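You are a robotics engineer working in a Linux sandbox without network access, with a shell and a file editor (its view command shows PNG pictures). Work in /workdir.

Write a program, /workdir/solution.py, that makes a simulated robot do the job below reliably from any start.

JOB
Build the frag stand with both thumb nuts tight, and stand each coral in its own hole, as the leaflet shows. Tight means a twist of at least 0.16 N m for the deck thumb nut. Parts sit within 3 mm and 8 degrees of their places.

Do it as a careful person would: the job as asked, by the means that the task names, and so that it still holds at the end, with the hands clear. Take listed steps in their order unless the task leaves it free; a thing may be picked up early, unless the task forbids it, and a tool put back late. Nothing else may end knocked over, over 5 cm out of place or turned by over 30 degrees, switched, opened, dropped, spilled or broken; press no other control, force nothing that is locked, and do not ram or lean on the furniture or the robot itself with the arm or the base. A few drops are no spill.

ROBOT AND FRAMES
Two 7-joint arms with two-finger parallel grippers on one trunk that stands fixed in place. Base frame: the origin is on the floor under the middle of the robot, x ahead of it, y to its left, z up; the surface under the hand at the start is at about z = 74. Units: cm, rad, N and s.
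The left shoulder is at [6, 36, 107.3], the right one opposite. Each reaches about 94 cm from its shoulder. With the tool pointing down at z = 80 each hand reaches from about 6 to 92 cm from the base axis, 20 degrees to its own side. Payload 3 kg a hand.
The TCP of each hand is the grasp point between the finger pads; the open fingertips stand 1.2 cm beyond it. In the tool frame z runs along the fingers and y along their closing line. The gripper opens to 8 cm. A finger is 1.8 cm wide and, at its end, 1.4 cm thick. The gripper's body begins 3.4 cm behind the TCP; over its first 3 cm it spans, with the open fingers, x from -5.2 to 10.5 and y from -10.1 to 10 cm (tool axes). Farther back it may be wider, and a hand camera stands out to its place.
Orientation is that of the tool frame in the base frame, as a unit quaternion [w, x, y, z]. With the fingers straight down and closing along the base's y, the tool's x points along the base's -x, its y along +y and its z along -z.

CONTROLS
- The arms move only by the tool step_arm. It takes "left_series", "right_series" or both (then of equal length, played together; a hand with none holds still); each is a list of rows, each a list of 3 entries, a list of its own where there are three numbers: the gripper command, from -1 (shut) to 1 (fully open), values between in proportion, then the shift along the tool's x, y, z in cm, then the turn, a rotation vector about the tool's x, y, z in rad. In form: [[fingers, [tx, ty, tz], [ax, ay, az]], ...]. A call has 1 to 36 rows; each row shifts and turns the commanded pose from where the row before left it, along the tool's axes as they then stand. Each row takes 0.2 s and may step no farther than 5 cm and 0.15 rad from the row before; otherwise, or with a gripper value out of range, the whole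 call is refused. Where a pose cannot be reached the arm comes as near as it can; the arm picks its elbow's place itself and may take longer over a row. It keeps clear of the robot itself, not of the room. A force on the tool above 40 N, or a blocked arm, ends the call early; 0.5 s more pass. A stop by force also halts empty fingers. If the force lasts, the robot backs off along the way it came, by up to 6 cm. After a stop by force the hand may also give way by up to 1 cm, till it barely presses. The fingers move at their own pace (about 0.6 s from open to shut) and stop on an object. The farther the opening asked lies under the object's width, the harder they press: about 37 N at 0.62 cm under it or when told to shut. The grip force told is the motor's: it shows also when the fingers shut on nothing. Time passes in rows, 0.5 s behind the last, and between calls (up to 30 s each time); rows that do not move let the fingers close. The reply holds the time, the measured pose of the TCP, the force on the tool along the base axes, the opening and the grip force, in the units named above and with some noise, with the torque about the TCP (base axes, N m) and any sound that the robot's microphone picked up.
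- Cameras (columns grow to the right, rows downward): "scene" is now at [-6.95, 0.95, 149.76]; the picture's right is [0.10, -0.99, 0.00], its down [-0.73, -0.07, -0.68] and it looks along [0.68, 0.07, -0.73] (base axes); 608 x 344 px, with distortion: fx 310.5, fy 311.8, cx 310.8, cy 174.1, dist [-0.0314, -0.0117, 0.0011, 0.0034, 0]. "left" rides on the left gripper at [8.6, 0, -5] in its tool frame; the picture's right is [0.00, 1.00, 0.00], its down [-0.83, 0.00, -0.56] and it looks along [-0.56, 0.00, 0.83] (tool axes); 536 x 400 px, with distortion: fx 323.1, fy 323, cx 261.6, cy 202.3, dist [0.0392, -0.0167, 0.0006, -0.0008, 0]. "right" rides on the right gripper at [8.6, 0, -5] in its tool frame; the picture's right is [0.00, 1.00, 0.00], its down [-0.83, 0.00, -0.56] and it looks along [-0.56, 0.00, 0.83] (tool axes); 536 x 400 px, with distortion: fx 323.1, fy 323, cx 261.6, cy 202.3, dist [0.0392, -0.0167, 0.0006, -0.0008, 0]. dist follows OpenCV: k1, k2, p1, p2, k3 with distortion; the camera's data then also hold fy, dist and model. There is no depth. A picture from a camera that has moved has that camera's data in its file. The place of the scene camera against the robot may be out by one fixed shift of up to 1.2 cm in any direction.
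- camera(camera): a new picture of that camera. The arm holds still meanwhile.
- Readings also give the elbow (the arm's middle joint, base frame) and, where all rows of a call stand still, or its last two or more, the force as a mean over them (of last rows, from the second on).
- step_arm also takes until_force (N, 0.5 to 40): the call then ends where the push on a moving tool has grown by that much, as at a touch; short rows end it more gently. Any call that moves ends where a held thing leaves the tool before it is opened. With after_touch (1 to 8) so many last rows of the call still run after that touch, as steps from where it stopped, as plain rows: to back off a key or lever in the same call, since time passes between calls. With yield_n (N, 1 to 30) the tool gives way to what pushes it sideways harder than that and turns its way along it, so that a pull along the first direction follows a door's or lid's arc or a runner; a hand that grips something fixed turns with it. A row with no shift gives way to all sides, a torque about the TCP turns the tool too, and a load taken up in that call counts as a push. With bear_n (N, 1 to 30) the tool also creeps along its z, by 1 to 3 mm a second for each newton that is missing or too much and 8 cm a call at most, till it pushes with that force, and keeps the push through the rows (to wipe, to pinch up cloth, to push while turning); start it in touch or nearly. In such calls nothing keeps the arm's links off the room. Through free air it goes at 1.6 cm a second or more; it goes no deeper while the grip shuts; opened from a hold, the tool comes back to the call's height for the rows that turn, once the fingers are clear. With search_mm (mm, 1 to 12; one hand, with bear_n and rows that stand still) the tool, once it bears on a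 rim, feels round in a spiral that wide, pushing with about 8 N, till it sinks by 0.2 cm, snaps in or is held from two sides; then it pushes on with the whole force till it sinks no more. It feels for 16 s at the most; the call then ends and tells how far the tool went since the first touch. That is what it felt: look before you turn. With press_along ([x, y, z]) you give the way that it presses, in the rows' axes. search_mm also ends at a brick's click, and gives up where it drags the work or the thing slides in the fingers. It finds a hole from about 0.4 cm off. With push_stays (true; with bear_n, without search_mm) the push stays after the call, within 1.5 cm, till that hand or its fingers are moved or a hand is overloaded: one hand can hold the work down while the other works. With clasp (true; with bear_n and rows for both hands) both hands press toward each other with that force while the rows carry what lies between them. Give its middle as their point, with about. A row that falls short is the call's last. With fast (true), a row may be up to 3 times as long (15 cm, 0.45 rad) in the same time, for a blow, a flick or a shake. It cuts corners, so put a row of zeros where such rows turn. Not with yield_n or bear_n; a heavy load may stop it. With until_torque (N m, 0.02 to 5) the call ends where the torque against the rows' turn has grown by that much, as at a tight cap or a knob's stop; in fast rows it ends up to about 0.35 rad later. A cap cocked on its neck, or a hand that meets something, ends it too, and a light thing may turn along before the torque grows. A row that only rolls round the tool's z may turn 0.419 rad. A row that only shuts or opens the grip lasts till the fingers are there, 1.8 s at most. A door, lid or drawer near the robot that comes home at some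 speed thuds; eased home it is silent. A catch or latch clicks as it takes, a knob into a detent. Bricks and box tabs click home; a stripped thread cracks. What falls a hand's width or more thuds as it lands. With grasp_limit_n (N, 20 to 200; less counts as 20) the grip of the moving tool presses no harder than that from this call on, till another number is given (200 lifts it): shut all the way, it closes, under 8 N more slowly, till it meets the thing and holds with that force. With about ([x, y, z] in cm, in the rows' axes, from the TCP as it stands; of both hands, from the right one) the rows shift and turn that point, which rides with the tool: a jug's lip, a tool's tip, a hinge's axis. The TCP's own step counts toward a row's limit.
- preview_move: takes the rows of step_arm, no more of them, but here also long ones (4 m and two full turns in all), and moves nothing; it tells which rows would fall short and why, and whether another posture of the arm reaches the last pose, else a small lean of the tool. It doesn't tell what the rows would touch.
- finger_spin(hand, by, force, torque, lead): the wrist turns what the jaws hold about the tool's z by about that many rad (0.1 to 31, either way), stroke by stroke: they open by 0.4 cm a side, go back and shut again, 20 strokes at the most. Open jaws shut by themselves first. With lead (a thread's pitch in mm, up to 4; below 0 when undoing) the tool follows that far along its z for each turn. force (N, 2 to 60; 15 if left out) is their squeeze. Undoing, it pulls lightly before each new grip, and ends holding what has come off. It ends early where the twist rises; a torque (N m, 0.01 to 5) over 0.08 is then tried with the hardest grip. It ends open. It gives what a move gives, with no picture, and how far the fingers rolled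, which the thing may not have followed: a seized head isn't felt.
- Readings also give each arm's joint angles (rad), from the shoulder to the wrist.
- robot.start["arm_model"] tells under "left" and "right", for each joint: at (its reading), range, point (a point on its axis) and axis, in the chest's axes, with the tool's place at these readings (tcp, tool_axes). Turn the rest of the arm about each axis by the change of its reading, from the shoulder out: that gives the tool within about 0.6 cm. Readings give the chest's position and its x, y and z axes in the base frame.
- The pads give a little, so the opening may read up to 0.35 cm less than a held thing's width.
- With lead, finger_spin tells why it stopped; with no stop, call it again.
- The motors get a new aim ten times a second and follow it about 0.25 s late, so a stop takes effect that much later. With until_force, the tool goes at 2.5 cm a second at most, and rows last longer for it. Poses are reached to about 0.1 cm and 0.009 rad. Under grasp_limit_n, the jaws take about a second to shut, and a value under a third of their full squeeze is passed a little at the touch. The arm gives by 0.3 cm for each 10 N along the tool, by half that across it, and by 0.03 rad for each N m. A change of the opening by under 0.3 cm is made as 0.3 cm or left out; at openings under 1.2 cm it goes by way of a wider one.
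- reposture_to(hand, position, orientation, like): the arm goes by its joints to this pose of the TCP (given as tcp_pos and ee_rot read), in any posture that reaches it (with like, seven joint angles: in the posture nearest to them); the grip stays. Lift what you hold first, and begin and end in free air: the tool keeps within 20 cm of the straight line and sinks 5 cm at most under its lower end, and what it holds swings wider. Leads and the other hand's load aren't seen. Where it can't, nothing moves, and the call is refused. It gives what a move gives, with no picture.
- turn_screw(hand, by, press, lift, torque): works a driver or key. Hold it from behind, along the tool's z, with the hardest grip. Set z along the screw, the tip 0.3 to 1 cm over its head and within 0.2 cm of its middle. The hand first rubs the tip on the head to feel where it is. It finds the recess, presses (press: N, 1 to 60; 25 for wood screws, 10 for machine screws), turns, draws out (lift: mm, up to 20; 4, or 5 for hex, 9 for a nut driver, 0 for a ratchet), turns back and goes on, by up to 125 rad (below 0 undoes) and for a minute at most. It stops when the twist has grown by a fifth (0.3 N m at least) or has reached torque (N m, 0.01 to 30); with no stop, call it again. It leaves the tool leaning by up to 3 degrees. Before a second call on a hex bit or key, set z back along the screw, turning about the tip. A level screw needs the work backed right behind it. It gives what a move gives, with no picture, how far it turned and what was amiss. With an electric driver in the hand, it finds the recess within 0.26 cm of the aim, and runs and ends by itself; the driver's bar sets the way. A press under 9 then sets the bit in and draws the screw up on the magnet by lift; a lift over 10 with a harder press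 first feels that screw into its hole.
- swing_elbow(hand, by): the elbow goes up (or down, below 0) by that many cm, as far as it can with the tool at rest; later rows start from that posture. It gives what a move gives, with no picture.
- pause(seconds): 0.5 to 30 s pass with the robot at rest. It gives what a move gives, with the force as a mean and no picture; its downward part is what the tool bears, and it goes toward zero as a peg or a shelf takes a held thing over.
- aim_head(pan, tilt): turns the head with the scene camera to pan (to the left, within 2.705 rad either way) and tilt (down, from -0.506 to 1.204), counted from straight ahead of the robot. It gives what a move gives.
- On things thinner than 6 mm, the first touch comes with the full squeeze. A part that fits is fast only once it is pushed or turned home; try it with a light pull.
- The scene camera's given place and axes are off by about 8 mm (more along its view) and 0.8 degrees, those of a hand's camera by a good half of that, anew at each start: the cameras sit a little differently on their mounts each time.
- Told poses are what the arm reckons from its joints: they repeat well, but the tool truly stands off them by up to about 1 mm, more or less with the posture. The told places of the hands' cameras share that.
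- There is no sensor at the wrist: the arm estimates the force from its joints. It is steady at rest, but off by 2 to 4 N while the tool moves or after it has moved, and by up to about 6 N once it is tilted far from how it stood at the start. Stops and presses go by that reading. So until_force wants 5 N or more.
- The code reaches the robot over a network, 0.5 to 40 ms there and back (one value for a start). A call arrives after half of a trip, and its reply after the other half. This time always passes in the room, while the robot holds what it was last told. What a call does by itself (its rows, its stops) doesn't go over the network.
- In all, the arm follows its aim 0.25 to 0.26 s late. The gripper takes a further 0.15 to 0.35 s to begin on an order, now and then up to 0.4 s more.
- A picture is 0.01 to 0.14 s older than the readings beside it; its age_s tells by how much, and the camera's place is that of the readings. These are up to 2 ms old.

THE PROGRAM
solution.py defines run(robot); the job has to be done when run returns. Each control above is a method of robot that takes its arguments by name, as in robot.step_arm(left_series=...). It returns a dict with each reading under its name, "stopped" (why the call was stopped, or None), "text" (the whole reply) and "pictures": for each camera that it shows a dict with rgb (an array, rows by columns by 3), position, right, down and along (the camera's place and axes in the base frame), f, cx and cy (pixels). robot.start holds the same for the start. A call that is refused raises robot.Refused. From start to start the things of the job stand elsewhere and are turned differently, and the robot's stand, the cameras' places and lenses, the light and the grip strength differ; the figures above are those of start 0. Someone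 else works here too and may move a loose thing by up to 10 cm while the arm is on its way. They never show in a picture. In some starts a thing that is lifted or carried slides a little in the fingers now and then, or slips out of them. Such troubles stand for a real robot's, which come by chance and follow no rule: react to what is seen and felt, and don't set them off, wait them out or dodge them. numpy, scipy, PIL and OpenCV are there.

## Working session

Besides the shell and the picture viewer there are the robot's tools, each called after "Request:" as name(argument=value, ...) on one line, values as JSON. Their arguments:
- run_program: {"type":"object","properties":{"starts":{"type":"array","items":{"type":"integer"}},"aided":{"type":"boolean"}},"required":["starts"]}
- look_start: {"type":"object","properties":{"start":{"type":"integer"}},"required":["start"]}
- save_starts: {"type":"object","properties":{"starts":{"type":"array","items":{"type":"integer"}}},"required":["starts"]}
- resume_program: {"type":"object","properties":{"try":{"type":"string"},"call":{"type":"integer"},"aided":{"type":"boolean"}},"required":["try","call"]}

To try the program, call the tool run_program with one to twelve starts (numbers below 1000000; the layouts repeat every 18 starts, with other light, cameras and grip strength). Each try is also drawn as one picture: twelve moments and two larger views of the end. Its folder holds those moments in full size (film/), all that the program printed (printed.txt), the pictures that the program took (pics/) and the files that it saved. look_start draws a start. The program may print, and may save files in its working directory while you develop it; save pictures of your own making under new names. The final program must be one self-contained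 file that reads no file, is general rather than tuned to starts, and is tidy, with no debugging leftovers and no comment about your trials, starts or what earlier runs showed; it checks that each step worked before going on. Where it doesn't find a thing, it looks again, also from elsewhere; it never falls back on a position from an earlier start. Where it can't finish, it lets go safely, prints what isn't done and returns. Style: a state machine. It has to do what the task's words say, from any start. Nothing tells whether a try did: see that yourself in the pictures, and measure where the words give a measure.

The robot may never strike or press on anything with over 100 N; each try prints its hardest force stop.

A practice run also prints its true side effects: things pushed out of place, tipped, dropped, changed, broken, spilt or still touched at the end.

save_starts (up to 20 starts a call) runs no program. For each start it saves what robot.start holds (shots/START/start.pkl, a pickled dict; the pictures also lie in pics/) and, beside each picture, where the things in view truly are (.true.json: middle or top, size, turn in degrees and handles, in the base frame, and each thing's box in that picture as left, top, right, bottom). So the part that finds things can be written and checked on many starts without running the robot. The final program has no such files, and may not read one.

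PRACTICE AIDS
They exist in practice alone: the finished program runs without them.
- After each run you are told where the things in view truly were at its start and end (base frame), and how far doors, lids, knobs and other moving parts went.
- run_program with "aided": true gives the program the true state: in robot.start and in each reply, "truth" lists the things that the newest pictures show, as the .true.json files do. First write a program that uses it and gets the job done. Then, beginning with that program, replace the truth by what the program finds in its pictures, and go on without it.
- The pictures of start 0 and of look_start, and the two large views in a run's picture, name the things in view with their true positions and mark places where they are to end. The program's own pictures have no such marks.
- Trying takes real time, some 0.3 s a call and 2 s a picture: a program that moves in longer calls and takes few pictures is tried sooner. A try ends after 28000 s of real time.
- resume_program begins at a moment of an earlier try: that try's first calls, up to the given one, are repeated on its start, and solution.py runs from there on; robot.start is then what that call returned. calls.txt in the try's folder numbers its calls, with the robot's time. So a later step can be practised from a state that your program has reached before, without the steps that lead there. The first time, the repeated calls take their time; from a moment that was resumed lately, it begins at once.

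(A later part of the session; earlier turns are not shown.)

```bash
cd /workdir && ls -la . dev tmp | head -150 && wc -l dev/*.py
```

```text
.:
total 132
drwxr-xr-x  8 agent agent  4096 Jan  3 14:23 .
drwxr-xr-x 22 root  root   4096 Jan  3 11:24 ..
drwxr-xr-x  2 agent agent  4096 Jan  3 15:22 dev
-rw-r--r--  1 agent agent   868 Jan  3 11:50 exp1.py
-rw-r--r--  1 agent agent   369 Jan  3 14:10 exp10.py
-rw-r--r--  1 agent agent  1538 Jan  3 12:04 exp2.py
-rw-r--r--  1 agent agent  1058 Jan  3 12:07 exp3.py
-rw-r--r--  1 agent agent   900 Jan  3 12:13 exp4.py
-rw-r--r--  1 agent agent  1932 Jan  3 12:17 exp5.py
-rw-r--r--  1 agent agent  1422 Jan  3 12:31 exp6.py
-rw-r--r--  1 agent agent  1619 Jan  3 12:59 exp7.py
-rw-r--r--  1 agent agent  1255 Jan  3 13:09 exp8.py
-rw-r--r--  1 agent agent  1062 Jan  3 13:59 exp9.py
-rw-r--r--  1 agent agent  2248 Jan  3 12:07 lib0.py
-rw-r--r--  1 agent agent  2871 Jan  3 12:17 lib1.py
drwxr-xr-x  2 agent agent  4096 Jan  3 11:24 pics
drwxr-xr-x 42 agent agent  4096 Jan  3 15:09 runs
drwxr-xr-x 38 agent agent  4096 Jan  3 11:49 shots
-rw-r--r--  1 agent agent 48135 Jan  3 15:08 solution.py
drwxr-xr-x  3 agent agent  4096 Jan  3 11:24 start0
drwxr-xr-x  2 agent agent  4096 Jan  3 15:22 tmp

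dev:
total 164
drwxr-xr-x 2 agent agent  4096 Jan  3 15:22 .
drwxr-xr-x 8 agent agent  4096 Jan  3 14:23 ..
-rw-r--r-- 1 agent agent 71208 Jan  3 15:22 built.py
-rw-r--r-- 1 agent agent  3577 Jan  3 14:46 load.py
-rw-r--r-- 1 agent agent  4007 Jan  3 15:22 p1_base.py
-rw-r--r-- 1 agent agent 12945 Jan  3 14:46 p2_view.py
-rw-r--r-- 1 agent agent  6055 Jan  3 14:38 p3_plates.py
-rw-r--r-- 1 agent agent  2601 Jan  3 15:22 p3z_scenery.py
-rw-r--r-- 1 agent agent 11898 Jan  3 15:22 p4_parts.py
-rw-r--r-- 1 agent agent  9381 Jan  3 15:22 p5_arm.py
-rw-r--r-- 1 agent agent 24321 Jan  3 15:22 p6_plan.py

tmp:
total 14976
drwxr-xr-x 2 agent agent    4096 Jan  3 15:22 .
drwxr-xr-x 8 agent agent    4096 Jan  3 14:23 ..
-rw-r--r-- 1 agent agent 1140363 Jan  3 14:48 a.png
-rw-r--r-- 1 agent agent 2921167 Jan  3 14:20 b.png
-rw-r--r-- 1 agent agent 2570983 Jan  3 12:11 c.png
-rw-r--r-- 1 agent agent    1900 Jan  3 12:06 cam.py
-rw-r--r-- 1 agent agent      46 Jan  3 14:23 col.py
-rw-r--r-- 1 agent agent    4046 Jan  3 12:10 geo1.py
-rw-r--r-- 1 agent agent    1195 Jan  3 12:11 geo2.py
-rw-r--r-- 1 agent agent    2235 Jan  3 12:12 geo3.py
-rw-r--r-- 1 agent agent 2794217 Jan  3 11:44 m0.png
-rw-r--r-- 1 agent agent 2812710 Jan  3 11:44 m1.png
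-rw-r--r-- 1 agent agent 2933177 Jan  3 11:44 m2.png
-rw-r--r-- 1 agent agent     413 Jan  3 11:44 mont.py
-rw-r--r-- 1 agent agent     224 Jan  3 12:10 mount0.npy
-rw-r--r-- 1 agent agent     480 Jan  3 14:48 o1
-rw-r--r-- 1 agent agent    1192 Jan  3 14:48 o2
-rwxr-xr-x 1 agent agent     199 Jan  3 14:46 par.sh
-rw-r--r-- 1 agent agent    2214 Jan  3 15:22 plan_all.py
-rw-r--r-- 1 agent agent    2663 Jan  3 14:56 probe_run.py
-rw-r--r-- 1 agent agent    6847 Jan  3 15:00 probe_run2.py
-rw-r--r-- 1 agent agent    2534 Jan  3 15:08 probe_run3.py
-rw-r--r-- 1 agent agent     820 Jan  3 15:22 scene54.pkl
-rw-r--r-- 1 agent agent     820 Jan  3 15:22 scene62.pkl
-rw-r--r-- 1 agent agent     943 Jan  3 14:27 survey_run.py
-rw-r--r-- 1 agent agent    1214 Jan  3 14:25 t1.py
-rw-r--r-- 1 agent agent     966 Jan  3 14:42 t10.py
-rw-r--r-- 1 agent agent    1169 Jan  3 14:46 t11.py
-rw-r--r-- 1 agent agent     484 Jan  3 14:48 t12.py
-rw-r--r-- 1 agent agent    1111 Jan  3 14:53 t13.py
-rw-r--r-- 1 agent agent     258 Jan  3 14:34 t2.py
-rw-r--r-- 1 agent agent    1187 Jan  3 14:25 t3.py
-rw-r--r-- 1 agent agent    1007 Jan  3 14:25 t4.py
-rw-r--r-- 1 agent agent     629 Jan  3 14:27 t5.py
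-rw-r--r-- 1 agent agent    1667 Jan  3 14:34 t6.py
-rw-r--r-- 1 agent agent    1352 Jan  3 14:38 t7.py
-rw-r--r-- 1 agent agent     886 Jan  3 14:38 t8.py
-rw-r--r-- 1 agent agent    1603 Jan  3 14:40 t9.py
-rw-r--r-- 1 agent agent     732 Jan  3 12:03 tile.py
-rw-r--r-- 1 agent agent    2773 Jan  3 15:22 world54.pkl
-rw-r--r-- 1 agent agent    2773 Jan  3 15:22 world62.pkl
  1463 dev/built.py
    62 dev/load.py
   123 dev/p1_base.py
   253 dev/p2_view.py
   125 dev/p3_plates.py
    60 dev/p3z_scenery.py
   224 dev/p4_parts.py
   206 dev/p5_arm.py
   472 dev/p6_plan.py
  2988 total
```

```bash
cd /workdir && cat dev/p1_base.py dev/p2_view.py
```

```text
"""Build the frag stand and stand each coral in its hole.

The hand cameras survey the table and are calibrated on the holes of the white plates.  Each part
is found by fitting its shape to the pictures, taken with a grip that a collision model allows,
and felt into its place.  A state machine runs the steps in the leaflet's order and checks each.
Lengths are in cm, angles in rad.
"""
import itertools
import math
from dataclasses import dataclass, replace

import cv2
import numpy as np
from scipy import ndimage, optimize
from scipy.spatial.transform import Rotation

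# ---------------------------------------------------------------- the kit

TABLE = 74.0
HANDS = ("left", "right")
UP = np.array([0.0, 0.0, 1.0])

BASE_TOP, BASE_THICK, BASE_HALF = 77.0, 0.8, (15.0, 6.2)
STUDS, STUD_TOP, STUD_RADIUS = ((-13.5, 3.5), (13.5, 3.5)), 82.7, 0.3
BASE_HOLES = tuple((u, -3.7) for u in (-12.0, -7.2, -2.4, 2.4, 7.2, 12.0))
DECK_REST_TOP, DECK_TOP, DECK_THICK, DECK_HALF = 76.6, 81.8, 0.8, (15.0, 2.5)
DECK_HOLES = tuple((u, 0.0) for u in (-9.2, -4.6, 0.0, 4.6, 9.2))
DECK_EYES = ((-13.5, 0.0), (13.5, 0.0))
REST_HALF = (14.0, 2.0)
STEM = 1.6
RACK_TOP, RACK_HALF = 76.4, (9.0, 6.0)
RACK_HOLES = tuple((u, v) for u in (-5.8, 0.0, 5.8) for v in (-3.0, 3.0))
LEAFLET_HALF, LEAFLET_DEPTH, LEAFLET_TOP = 21.0, 14.3, 101.0


# ---------------------------------------------------------------- geometry

def unit(v):
    return v / np.maximum(np.linalg.norm(v, axis=-1, keepdims=True), 1e-9)


def turn(vector):
    """Rotation matrix of a rotation vector."""
    return Rotation.from_rotvec(vector).as_matrix()


def turn_vector(matrix):
    return Rotation.from_matrix(matrix).as_rotvec()


def heading(angle):
    return np.array([math.cos(angle), math.sin(angle), 0.0])


def wrap(angle):
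    return (angle + math.pi) % math.tau - math.pi


def pointing_down(yaw, pitch=0.0):
    """Tool axes with the fingers down; a positive pitch lowers the camera's side."""
    return turn(UP * yaw) @ turn([0.0, -pitch, 0.0]) @ np.diag([-1.0, 1.0, -1.0])


def across(axis):
    """Two unit vectors square to an axis and to each other."""
    x, y, z = axis
    sign = math.copysign(1.0, z)
    a = -1.0 / (sign + z)
    return (np.array([1.0 + sign * x * x * a, sign * x * y * a, -sign * x]),
            np.array([x * y * a, sign + y * y * a, -y]))


def ring(count):
    angles = np.arange(count) * math.tau / count
    return np.c_[np.cos(angles), np.sin(angles), np.zeros(count)]


def box_corners(low, high):
    return np.array(list(itertools.product(*zip(low, high))), float)


@dataclass(eq=False)
class Plate:
    """A level thing: the place of its middle, its turn and the height of its top."""
    x: float
    y: float
    yaw: float
    top: float

    @property
    def axes(self):
        return turn(UP * self.yaw)

    def follow(self, other):
        self.x, self.y, self.yaw = other.x, other.y, other.yaw

    def at(self, u, v, z=None):
        return self.points([[u, v, self.top if z is None else z]])[0]

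    def points(self, local):
        """Base-frame places of points given as (along, across, height over the floor)."""
        return np.asarray(local, float) @ self.axes.T + [self.x, self.y, 0.0]

    def local(self, points):
        return (np.asarray(points, float) - [self.x, self.y, 0.0]) @ self.axes

    def box(self, half, low, high):
        return self.points(box_corners((-half[0], -half[1], low), (half[0], half[1], high)))


# A finger in slices: half its width, its thickness, and from where to where along the tool.
FINGER = ((0.9, 1.33, -0.6, 1.2), (0.95, 1.7, -1.1, -0.6), (1.0, 2.1, -1.6, -1.1), (1.05, 2.6, -3.4, -1.6))


def finger_boxes(opening):
    """Both fingers as boxes (low corner, high corner) in the tool frame."""
    boxes = []
    for half_x, thick, z0, z1 in FINGER:
        boxes.append(((-half_x, opening / 2, z0), (half_x, opening / 2 + thick, z1)))
        boxes.append(((-half_x, -opening / 2 - thick, z0), (half_x, -opening / 2, z1)))
    return boxes


# ---------------------------------------------------------------- pictures

TABLE_COLOUR = np.array([0.44, 0.50, 0.55], np.float32)


class View:
    """A hand camera's picture, with the colours balanced on the table."""

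    def __init__(self, picture, hand, mount, tcp, tool, opening):
        self.hand, self.mount = hand, mount
        self.tcp, self.tool, self.opening = tcp, tool, opening
        self.told_place = np.array(picture["position"], float)
        told = np.array([picture[k] for k in ("right", "down", "along")], float).T
        self.told_axes = Rotation.from_matrix(told).as_matrix()
        self.lens = np.array([[picture["f"], 0.0, picture["cx"]],
                              [0.0, picture.get("fy", picture["f"]), picture["cy"]], [0.0, 0.0, 1.0]])
        self.dist = np.array(picture.get("dist", [0.0] * 5), float)
        self.raw = np.asarray(picture["rgb"])
        self.gain = np.ones(3, np.float32)
        self.maps = {}
        self.correct()

    @property
    def rgb(self):
        return self.raw * self.gain

    def correct(self, margin=6):
        """Apply the mount's calibration and mask the fingers."""
        self.place = self.told_place + self.told_axes @ self.mount[:3]
        self.axes = self.told_axes @ turn(self.mount[3:])
        fingers = [box_corners(*box) @ self.tool.T + self.tcp for box in finger_boxes(self.opening)]
        self.free = ~self.cover(fingers, margin)

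    def balance(self, solids, fallback):
        """Scale the colours so that the bare table looks the same in every picture."""
        self.maps = {}
        rows, cols = np.mgrid[2:self.raw.shape[0]:5, 2:self.raw.shape[1]:5].reshape(2, -1)
        x, y, _ = self.on_level(np.c_[cols, rows], TABLE).T
        bare = (self.free & ~self.cover(solids, 5))[rows, cols] & (x > 40) & (x < 95) & (abs(y) < 60)
        colours = self.raw[rows[bare], cols[bare]].astype(np.float32) + 1
        colours = colours[colours.max(axis=1) < 243]
        if len(colours) < 250:
            self.gain = fallback
            return
        blueness = colours[:, 2] / colours[:, 0]
        low, high = np.percentile(blueness, (45, 90))
        self.gain = TABLE_COLOUR / np.median(colours[(blueness >= low) & (blueness <= high)], axis=0)

    def project(self, points):
        """Pixels of points; points behind the camera land far outside the picture."""
        local = (points - self.place) @ self.axes
        depth = np.maximum(local[..., 2], 0.05)
        x, y = local[..., 0] / depth, local[..., 1] / depth
        r2 = np.minimum(x * x + y * y, 1.5)
        k1, k2, p1, p2, k3 = self.dist
        radial = 1 + r2 * (k1 + r2 * (k2 + r2 * k3))
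        near = r2 < 1.5
        xd = x * radial + near * (2 * p1 * x * y + p2 * (r2 + 2 * x * x))
        yd = y * radial + near * (p1 * (r2 + 2 * y * y) + 2 * p2 * x * y)
        return np.stack([xd * self.lens[0, 0] + self.lens[0, 2], yd * self.lens[1, 1] + self.lens[1, 2]], -1)

    def normalised(self, pixels):
        return cv2.undistortPoints(np.asarray(pixels, float).reshape(-1, 1, 2), self.lens, self.dist)[:, 0]

    def on_level(self, pixels, z):
        """Where the rays through pixels meet a level plane."""
        flat = self.normalised(pixels)
        rays = np.c_[flat, np.ones(len(flat))] @ self.axes.T
        return self.place + rays * ((z - self.place[2]) / np.minimum(rays[:, 2:], -1e-3))

    def cover(self, solids, margin=0):
        """Mask of the pixels that convex solids, each given by its corners, take up."""
        mask = np.zeros(self.raw.shape[:2], np.uint8)
        for corners in solids:
            depth = (corners - self.place) @ self.axes[:, 2]
            front, behind = depth > 1.0, depth <= 1.0
            if not front.any():
                continue
            share = (depth[front, None] - 1.0) / (depth[front, None] - depth[behind])
            cuts = corners[front, None] + share[..., None] * (corners[behind] - corners[front, None])
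            pixels = self.project(np.r_[corners[front], cuts.reshape(-1, 3)])
            cv2.fillConvexPoly(mask, cv2.convexHull(np.round(pixels).astype(np.int32)), 1)
        if margin:
            mask = cv2.dilate(mask, np.ones((2 * margin + 1,) * 2, np.uint8))
        return mask > 0

    def sample(self, image, points, usable=None):
        """Values of an image at points (a two-dimensional array of them), and where they count."""
        pixels = self.project(points).astype(np.float32)
        values = cv2.remap(image, pixels, None, cv2.INTER_LINEAR, borderMode=cv2.BORDER_REPLICATE)
        mask = (self.free if usable is None else usable).astype(np.uint8)
        return values, cv2.remap(mask, pixels, None, cv2.INTER_NEAREST) > 0

    def scale(self, points, directions):
        """Pixels per cm for small steps from points along directions."""
        return np.linalg.norm(self.project(points + 0.1 * directions) - self.project(points), axis=-1) * 10

    def edges(self, image, points, normals, reach, usable=None):
        """Offset along each normal to the steepest rise of an image, and how clear that rise is."""
        steps = np.linspace(-1.3 * reach, 1.3 * reach, 53)
        values, seen = self.sample(image, points[:, None] + steps[:, None] * normals[:, None], usable)
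        rise = ndimage.gaussian_filter1d(values, 2.0, axis=1, order=1, mode="nearest")
        rows, best = np.arange(len(points)), 6 + rise[:, 6:-6].argmax(axis=1)
        before, peak, after = (rise[rows, best + k] for k in (-1, 0, 1))
        shift = np.clip((before - after) / np.minimum(2 * (before - 2 * peak + after), -1e-9), -0.5, 0.5)
        contrast = (values[rows, best + 5] - values[rows, best - 5]) / (values[rows, best] + 0.08)
        clear = seen[:, 10:-10].all(axis=1) & (peak >= before) & (peak >= after)
        return steps[best] + shift * (steps[1] - steps[0]), np.clip(contrast / 0.15, 0, 1) * clear


def robust_solve(rows, targets, weights, scale, damping):
    """Weighted linear least squares that lets outliers go; also gives the final weights."""
    used = weights
    for spread in (4 * scale, 2 * scale, scale, scale, scale):
        solution = np.linalg.solve(rows.T @ (rows * used[:, None]) + np.diag(damping), rows.T @ (used * targets))
        used = weights / (1 + ((rows @ solution - targets) / spread) ** 2) ** 2
    return solution, used


CELL = 0.4
GRID = np.stack(np.meshgrid(np.arange(26.0, 112.0, CELL), np.arange(-74.0, 74.0, CELL), [0.0], indexing="ij"), -1)[:, :, 0]


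def top_down(views, images, z):
    """The mean of several pictures' maps, laid on the grid at a height."""
    total, count = np.zeros((2, *GRID.shape[:2]), np.float32)
    for view, image in zip(views, images):
        values, seen = view.sample(image, GRID + UP * z)
        total += values * seen
        count += seen
    return total / (count + 0.7)


def best_match(layers, yaws, reach, x_range):
    """Score, place and turn at which patterns, functions of (along, across), suit their maps best."""
    span = np.arange(-int(reach / CELL), int(reach / CELL) + 1) * CELL
    dx, dy = np.meshgrid(span, span, indexing="ij")
    allowed = (GRID[..., 0] > x_range[0]) & (GRID[..., 0] < x_range[1]) & (abs(GRID[..., 1]) < 42)
    best = (-np.inf, 0.0, 0.0, 0.0)
    for yaw in yaws:
        c, s = math.cos(yaw), math.sin(yaw)
        score = np.where(allowed, 0.0, -9.0)
        for image, pattern in layers:
            kernel = pattern(c * dx + s * dy, c * dy - s * dx).astype(np.float32)
            score += cv2.filter2D(image, -1, kernel / abs(kernel).sum(), borderType=cv2.BORDER_REPLICATE)
        i, j = np.unravel_index(score.argmax(), score.shape)
        best = max(best, (score[i, j], *GRID[i, j, :2], yaw))
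    return best


# ---------------------------------------------------------------- white plates and calibration

def fit_hole(view, brightness, centre, radius):
    """Centre and radius of the dark round hole near a point, or None."""
    spokes, centre = ring(32), centre.copy()
    for reach in (0.3, 0.2):
        offsets, weights = view.edges(brightness, centre + radius * spokes, spokes, reach)
        if weights.sum() < 26:
            return None
        step, used = robust_solve(np.c_[spokes[:, :2], np.ones(32)], offsets, weights, 0.05, [1e-3] * 3)
        centre[:2] += step[:2]
        radius += step[2]
    return (centre, radius) if used.sum() > 20 and 0.25 < radius < 0.85 else None


def find_holes(view):
    """Holes in the white plates that a picture shows, as points at the plates' height."""
    red = np.ascontiguousarray(view.rgb[..., 0])
    around = cv2.morphologyEx(cv2.GaussianBlur(red, (0, 0), 1), cv2.MORPH_CLOSE, np.ones((41, 41), np.uint8))
    dark = (red < 0.7 * around) & (around > TABLE_COLOUR[0]) & view.free
    _, _, stats, middles = cv2.connectedComponentsWithStats(dark.astype(np.uint8))
    holes = []
    for area, pixel in zip(stats[1:, cv2.CC_STAT_AREA], middles[1:]):
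        centre, right, below = view.on_level(pixel + np.array([[0, 0], [1, 0], [0, 1]]), RACK_TOP)
        radius = math.sqrt(area * abs(np.cross(right - centre, below - centre)[2]) / math.pi)
        hole = fit_hole(view, red, centre, radius) if area > 12 and 0.2 < radius < 0.9 else None
        if hole:
            holes.append(hole[0])
    return holes


def match_holes(holes, pattern, pitch, top):
    """The plate whose pattern explains most holes, and how many of its own holes were met."""
    local = np.c_[pattern, np.full(len(pattern), top)]
    best = (0.0, 0, None)
    for a, b in itertools.permutations(holes, 2):
        if abs(np.linalg.norm(b - a) - 2 * pitch) < 0.6 and (b - a)[0] >= 0:
            yaw = math.atan2(b[1] - a[1], b[0] - a[0])
            offsets = local[:, :2] @ turn(UP * yaw)[:2, :2].T
            middles = (a + b)[:2] / 2 - offsets
            gaps = np.linalg.norm((middles[:, None] + offsets)[:, :, None] - holes[:, :2], axis=-1).min(axis=2)
            scores = np.clip(1.5 - gaps, 0, 1).sum(axis=1)
            k = scores.argmax()
            if scores[k] > best[0]:
                best = (scores[k], int((gaps[k] < 1.0).sum()), Plate(*middles[k], yaw, top))
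    return best[2], best[1]


def find_white_plates(views):
    """The loose deck and the racks; fits the cameras' mounts to their holes on the way."""
    sightings = [(view, hole) for view in views for hole in find_holes(view)]
    groups = []
    for _, hole in sightings:
        group = next((g for g in groups if np.linalg.norm(np.mean(g, axis=0) - hole) < 1.5), None)
        if group is None:
            groups.append([hole])
        else:
            group.append(hole)
    holes = np.array([np.mean(g, axis=0) for g in groups]).reshape(-1, 3)
    plates, matches = [], []
    for pattern, pitch, top, least in ((DECK_HOLES + DECK_EYES, 4.6, DECK_REST_TOP, 6),
                                       (RACK_HOLES, 5.8, RACK_TOP, 5), (RACK_HOLES, 5.8, RACK_TOP, 5)):
        plate, met = match_holes(holes, pattern, pitch, top)
        if met < least:
            continue
        for u, v in pattern:
            holes = holes[np.linalg.norm(holes - plate.at(u, v), axis=1) > 1.5]
            matches += [(len(plates), u, v, view, view.normalised(view.project(hole))[0])
                        for view, hole in sightings if np.linalg.norm(hole - plate.at(u, v)) < 1.6]
        plates.append(plate)
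    if matches:
        adjust_bundle(views, plates, matches)
    decks = [p for p in plates if p.top == DECK_REST_TOP]
    return (decks[0] if decks else None), [p for p in plates if p.top == RACK_TOP]


def adjust_bundle(views, plates, matches):
    """Refine the plates' places and both cameras' mounts together."""
    index, u, v, seen_by, seen = zip(*matches)
    index, u, v, seen = map(np.array, (index, u, v, seen))
    side = np.array([HANDS.index(view.hand) for view in seen_by])
    places = np.array([view.told_place for view in seen_by])
    axes = np.array([view.told_axes for view in seen_by])
    tops = np.array([plate.top for plate in plates])[index]
    spread = np.tile([0.5] * 3 + [0.008] * 3, 2)

    def errors(values):
        mounts = values[:12].reshape(2, 6)
        x, y, yaw = values[12:].reshape(-1, 3)[index].T
        points = np.c_[x + u * np.cos(yaw) - v * np.sin(yaw), y + u * np.sin(yaw) + v * np.cos(yaw), tops]
        local = np.einsum("ni,nij->nj", points - places, axes) - mounts[side, :3]
        local = np.einsum("ni,nij->nj", local, turn(mounts[:, 3:])[side])
        return np.r_[((local[:, :2] / local[:, 2:] - seen) / 0.0015).ravel(), values[:12] / spread]

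    start = np.r_[np.zeros(12), np.ravel([(p.x, p.y, p.yaw) for p in plates])]
    values = optimize.least_squares(errors, start, loss="soft_l1", f_scale=1.5, x_scale="jac").x
    for plate, (x, y, yaw) in zip(plates, values[12:].reshape(-1, 3)):
        plate.x, plate.y, plate.yaw = x, y, yaw
    for view in views:
        view.mount[:] = values[:12].reshape(2, 6)[HANDS.index(view.hand)]
        view.correct()
```

```bash
cd /workdir && cat dev/p3_plates.py dev/p3z_scenery.py
```

```text
# ---------------------------------------------------------------- base, deck and leaflet

def rim_marks(view, plate, half, thick, corner):
    """Points and outward normals on a plate's outline, and which lie on a side that shows."""
    points, normals = [], []
    for axis, sign in itertools.product((0, 1), (-1, 1)):
        for along in np.arange(corner - half[1 - axis], half[1 - axis] - corner + 0.01, 0.4):
            points.append([sign * half[0], along, plate.top] if axis == 0 else [along, sign * half[1], plate.top])
            normals.append(sign * np.eye(3)[axis])
    points, normals = plate.points(points), np.array(normals) @ plate.axes.T
    shows = ((view.place - points) * normals).sum(axis=1) > 0
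    return points - np.outer(shows, UP * thick), normals, shows


def hole_marks(plate, holes, radius):
    spokes = ring(16)
    points = np.concatenate([plate.at(u, v) + radius * spokes for u, v in holes])
    return points, np.tile(spokes, (len(holes), 1))


def base_marks(view, base, fine):
    """The base's edges as (image, points, direction in which the image brightens, weight)."""
    blue = np.ascontiguousarray(view.rgb[..., 2])
    points, normals, shows = rim_marks(view, base, BASE_HALF, BASE_THICK, 1.8)
    marks = [(blue, points, normals, np.where(shows, 0.3, 1.0))]
    if fine:
        marks.append((blue, *hole_marks(base, BASE_HOLES, 0.6), 0.5))
    return marks


def deck_marks(view, deck, fine):
    red = np.ascontiguousarray(view.rgb[..., 0])
    points, normals, shows = rim_marks(view, deck, DECK_HALF, DECK_THICK, 0.5)
    marks = [(red, points, -normals, np.where(shows, 0.0 if fine else 0.3, 1.0))]
    if fine:
        marks += [(red, *hole_marks(deck, DECK_HOLES, 0.6), 1.0), (red, *hole_marks(deck, DECK_EYES, 0.35), 0.5)]
    return marks


def rack_marks(view, rack, fine):
    red = np.ascontiguousarray(view.rgb[..., 0])
    return [(red, *hole_marks(rack, RACK_HOLES, 0.7), 1.0)]


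def mounted_deck(base):
    return Plate(*base.at(0.0, STUDS[0][1])[:2], base.yaw, DECK_TOP)


def track(plate, sources, reaches=(1.0, 0.5, 0.25, 0.25)):
    """Fit a plate's place and turn to edges; gives it with the share of its edges that were met.

    Each source is a view, a function that gives the marks for a plate, and a mask of usable pixels.
    """
    share = 0.0
    for reach in reaches:
        rows, targets, weights, looked = [], [], [], 1e-6
        for view, marks, usable in sources:
            for image, points, normals, weight in marks(view, plate, reach < 0.6):
                offsets, clear = view.edges(image, points, normals, reach, usable)
                sharp = np.minimum(view.scale(points, normals) / 12, 1.0) ** 2 * weight
                arm = points - [plate.x, plate.y, 0.0]
                rows.append(np.c_[normals[:, :2], np.cross(arm, normals)[:, 2]])
                targets.append(offsets)
                weights.append(clear * sharp)
                looked += (view.sample(image, points[None], usable)[1][0] * sharp).sum()
        step, used = robust_solve(*map(np.concatenate, (rows, targets, weights)), reach / 3, [0.3, 0.3, 40.0])
        plate = Plate(plate.x + step[0], plate.y + step[1], plate.yaw + step[2], plate.top)
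        share = used.sum() / (looked + 5.0)
    return plate, share


def find_base(views):
    """The dark base, known by its outline and its row of holes, or None."""
    dark, spots = [], []
    for view in views:
        blue = cv2.GaussianBlur(view.rgb[..., 2] / TABLE_COLOUR[2], (0, 0), 0.8)
        around = cv2.morphologyEx(blue, cv2.MORPH_CLOSE, np.ones((23, 23), np.uint8))
        dark.append(np.clip((0.8 - blue) * 4, 0, 1))
        spots.append(np.clip(3 * (0.9 - blue / (around + 0.01)), 0, 1) * (around < 1.0))

    def outline(u, v):
        outside = np.maximum(abs(u) - BASE_HALF[0], abs(v) - BASE_HALF[1])
        return (outside < 0) - 0.7 * ((outside > 0.4) & (outside < 2.0))

    def holes(u, v):
        gap = np.min([np.hypot(u - hole[0], v - hole[1]) for hole in BASE_HOLES], axis=0)
        return (gap < 0.55) - 0.3 * ((gap > 0.9) & (gap < 1.35))

    layers = [(top_down(views, dark, BASE_TOP), outline), (top_down(views, spots, BASE_TOP), holes)]
    _, x, y, yaw = best_match(layers, np.radians(np.arange(-180, 180, 3)), 19, (42, 85))
    base, share = track(Plate(x, y, yaw, BASE_TOP), [(view, base_marks, view.free) for view in views], (0.55, 0.25, 0.25))
    return base if share > 0.2 else None


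def paper_map(view):
    """Positive where a picture is less blue than the table, negative on the table."""
    rgb = cv2.GaussianBlur(view.rgb, (0, 0), 0.8)
    blueness = (rgb[..., 2] - rgb[..., 0]) / (rgb[..., 2] + rgb[..., 0] + 0.05)
    return np.clip((0.06 - blueness) / 0.04, -1, 1) * (view.raw.max(axis=2) < 245)


def leaflet_marks(view, leaflet, fine):
    foot = [[u, 0.0, TABLE + 0.1] for u in np.arange(1 - LEAFLET_HALF, LEAFLET_HALF, 0.5)]
    sides = [[sign * LEAFLET_HALF, t * LEAFLET_DEPTH, TABLE + t * (LEAFLET_TOP - TABLE)]
             for sign in (-1, 1) for t in np.arange(0.02, 0.4, 0.02)]
    inward = [[0.0, 1.0, 0.0]] * len(foot) + [[-np.sign(u), 0.0, 0.0] for u, _, _ in sides]
    return [(paper_map(view) + 1, leaflet.points(foot + sides), np.array(inward) @ leaflet.axes.T, 1.0)]


def find_leaflet(views, solids):
    """The middle of the leaflet's front edge, turned so that `across` points up the board."""
    paper = top_down(views, [paper_map(view) * ~view.cover(solids, 2) for view in views], TABLE)

    def pattern(u, v):
        width = abs(u) < LEAFLET_HALF
        beside = (abs(u) > LEAFLET_HALF + 0.5) & (abs(u) < LEAFLET_HALF + 6)
        return (width & (v > 0) & (v < 4)) * 1.0 - (width & (v < 0) & (v > -3)) - 2.0 * (beside & (abs(v - 1) < 3))

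    score, x, y, yaw = best_match([(paper, pattern)], np.radians(np.arange(-126, -53, 3)), 29, (60, 106))
    if score < 0.25:
        return None
    sources = [(view, leaflet_marks, view.free & ~view.cover(solids, 2)) for view in views]
    return track(Plate(x, y, yaw, LEAFLET_TOP), sources, (1.2, 0.6))[0]


@dataclass
class Scenery:
    """The large things on the table."""
    base: Plate
    deck: Plate
    racks: list
    leaflet: Plate = None
    rest: Plate = None

    @property
    def mounted(self):
        return self.deck is not None and self.deck.top == DECK_TOP

    def slabs(self):
        """Each plate with its half sizes and the height of its underside, legs included."""
        slabs = [(self.base, BASE_HALF, TABLE), *((rack, RACK_HALF, TABLE) for rack in self.racks)]
        if self.deck:
            slabs.append((self.deck, DECK_HALF, self.deck.top - DECK_THICK))
        if self.rest:
            slabs.append((self.rest, REST_HALF, TABLE))
        return slabs

    def holes(self):
        """The mouths of all holes that take a coral."""
        plates = [(self.base, BASE_HOLES), *((rack, RACK_HOLES) for rack in self.racks)]
        return [plate.at(u, v) for plate, holes in plates + [(self.deck, DECK_HOLES)] * self.mounted for u, v in holes]

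    def solids(self):
        solids = [plate.box(half, under, plate.top) for plate, half, under in self.slabs()]
        if self.leaflet:
            section = ((0.0, TABLE), (LEAFLET_DEPTH, LEAFLET_TOP), (20.0, TABLE))
            solids.append(self.leaflet.points([(u, v, z) for u in (-LEAFLET_HALF, LEAFLET_HALF) for v, z in section]))
        return solids

    def level_at(self, point):
        """Height of the surface on which a thing seen at a point rests."""
        return max([TABLE] + [plate.top for plate, half, _ in self.slabs()
                              if point[2] > plate.top and (abs(plate.local(point)[:2]) < half).all()])

    def open_ground(self, points):
        """Which points are neither on the leaflet nor behind it."""
        if not self.leaflet:
            return np.ones(points.shape[:-1], bool)
        local = self.leaflet.local(points)
        return (local[..., 1] < 0.5) | (abs(local[..., 0]) > LEAFLET_HALF)

    def screens(self, points, rays):
        """Which rays end on a large thing, and which do so before they reach their points."""
        def on_level(z):
            return points + rays * ((z - points[:, 2:]) / np.minimum(rays[:, 2:], -1e-3))

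        over, hidden = ~self.open_ground(on_level(TABLE) + [0.8, 0.0, 0.0]), np.zeros(len(points), bool)
        for plate, half, _ in self.slabs():
            for z in (plate.top, plate.top - 0.8, plate.top - 1.6):
                inside = (abs(plate.local(on_level(z))[:, :2]) < np.add(half, 0.25)).all(axis=1)
                over |= inside
                hidden |= inside & (points[:, 2] < z)
        return over, hidden
```

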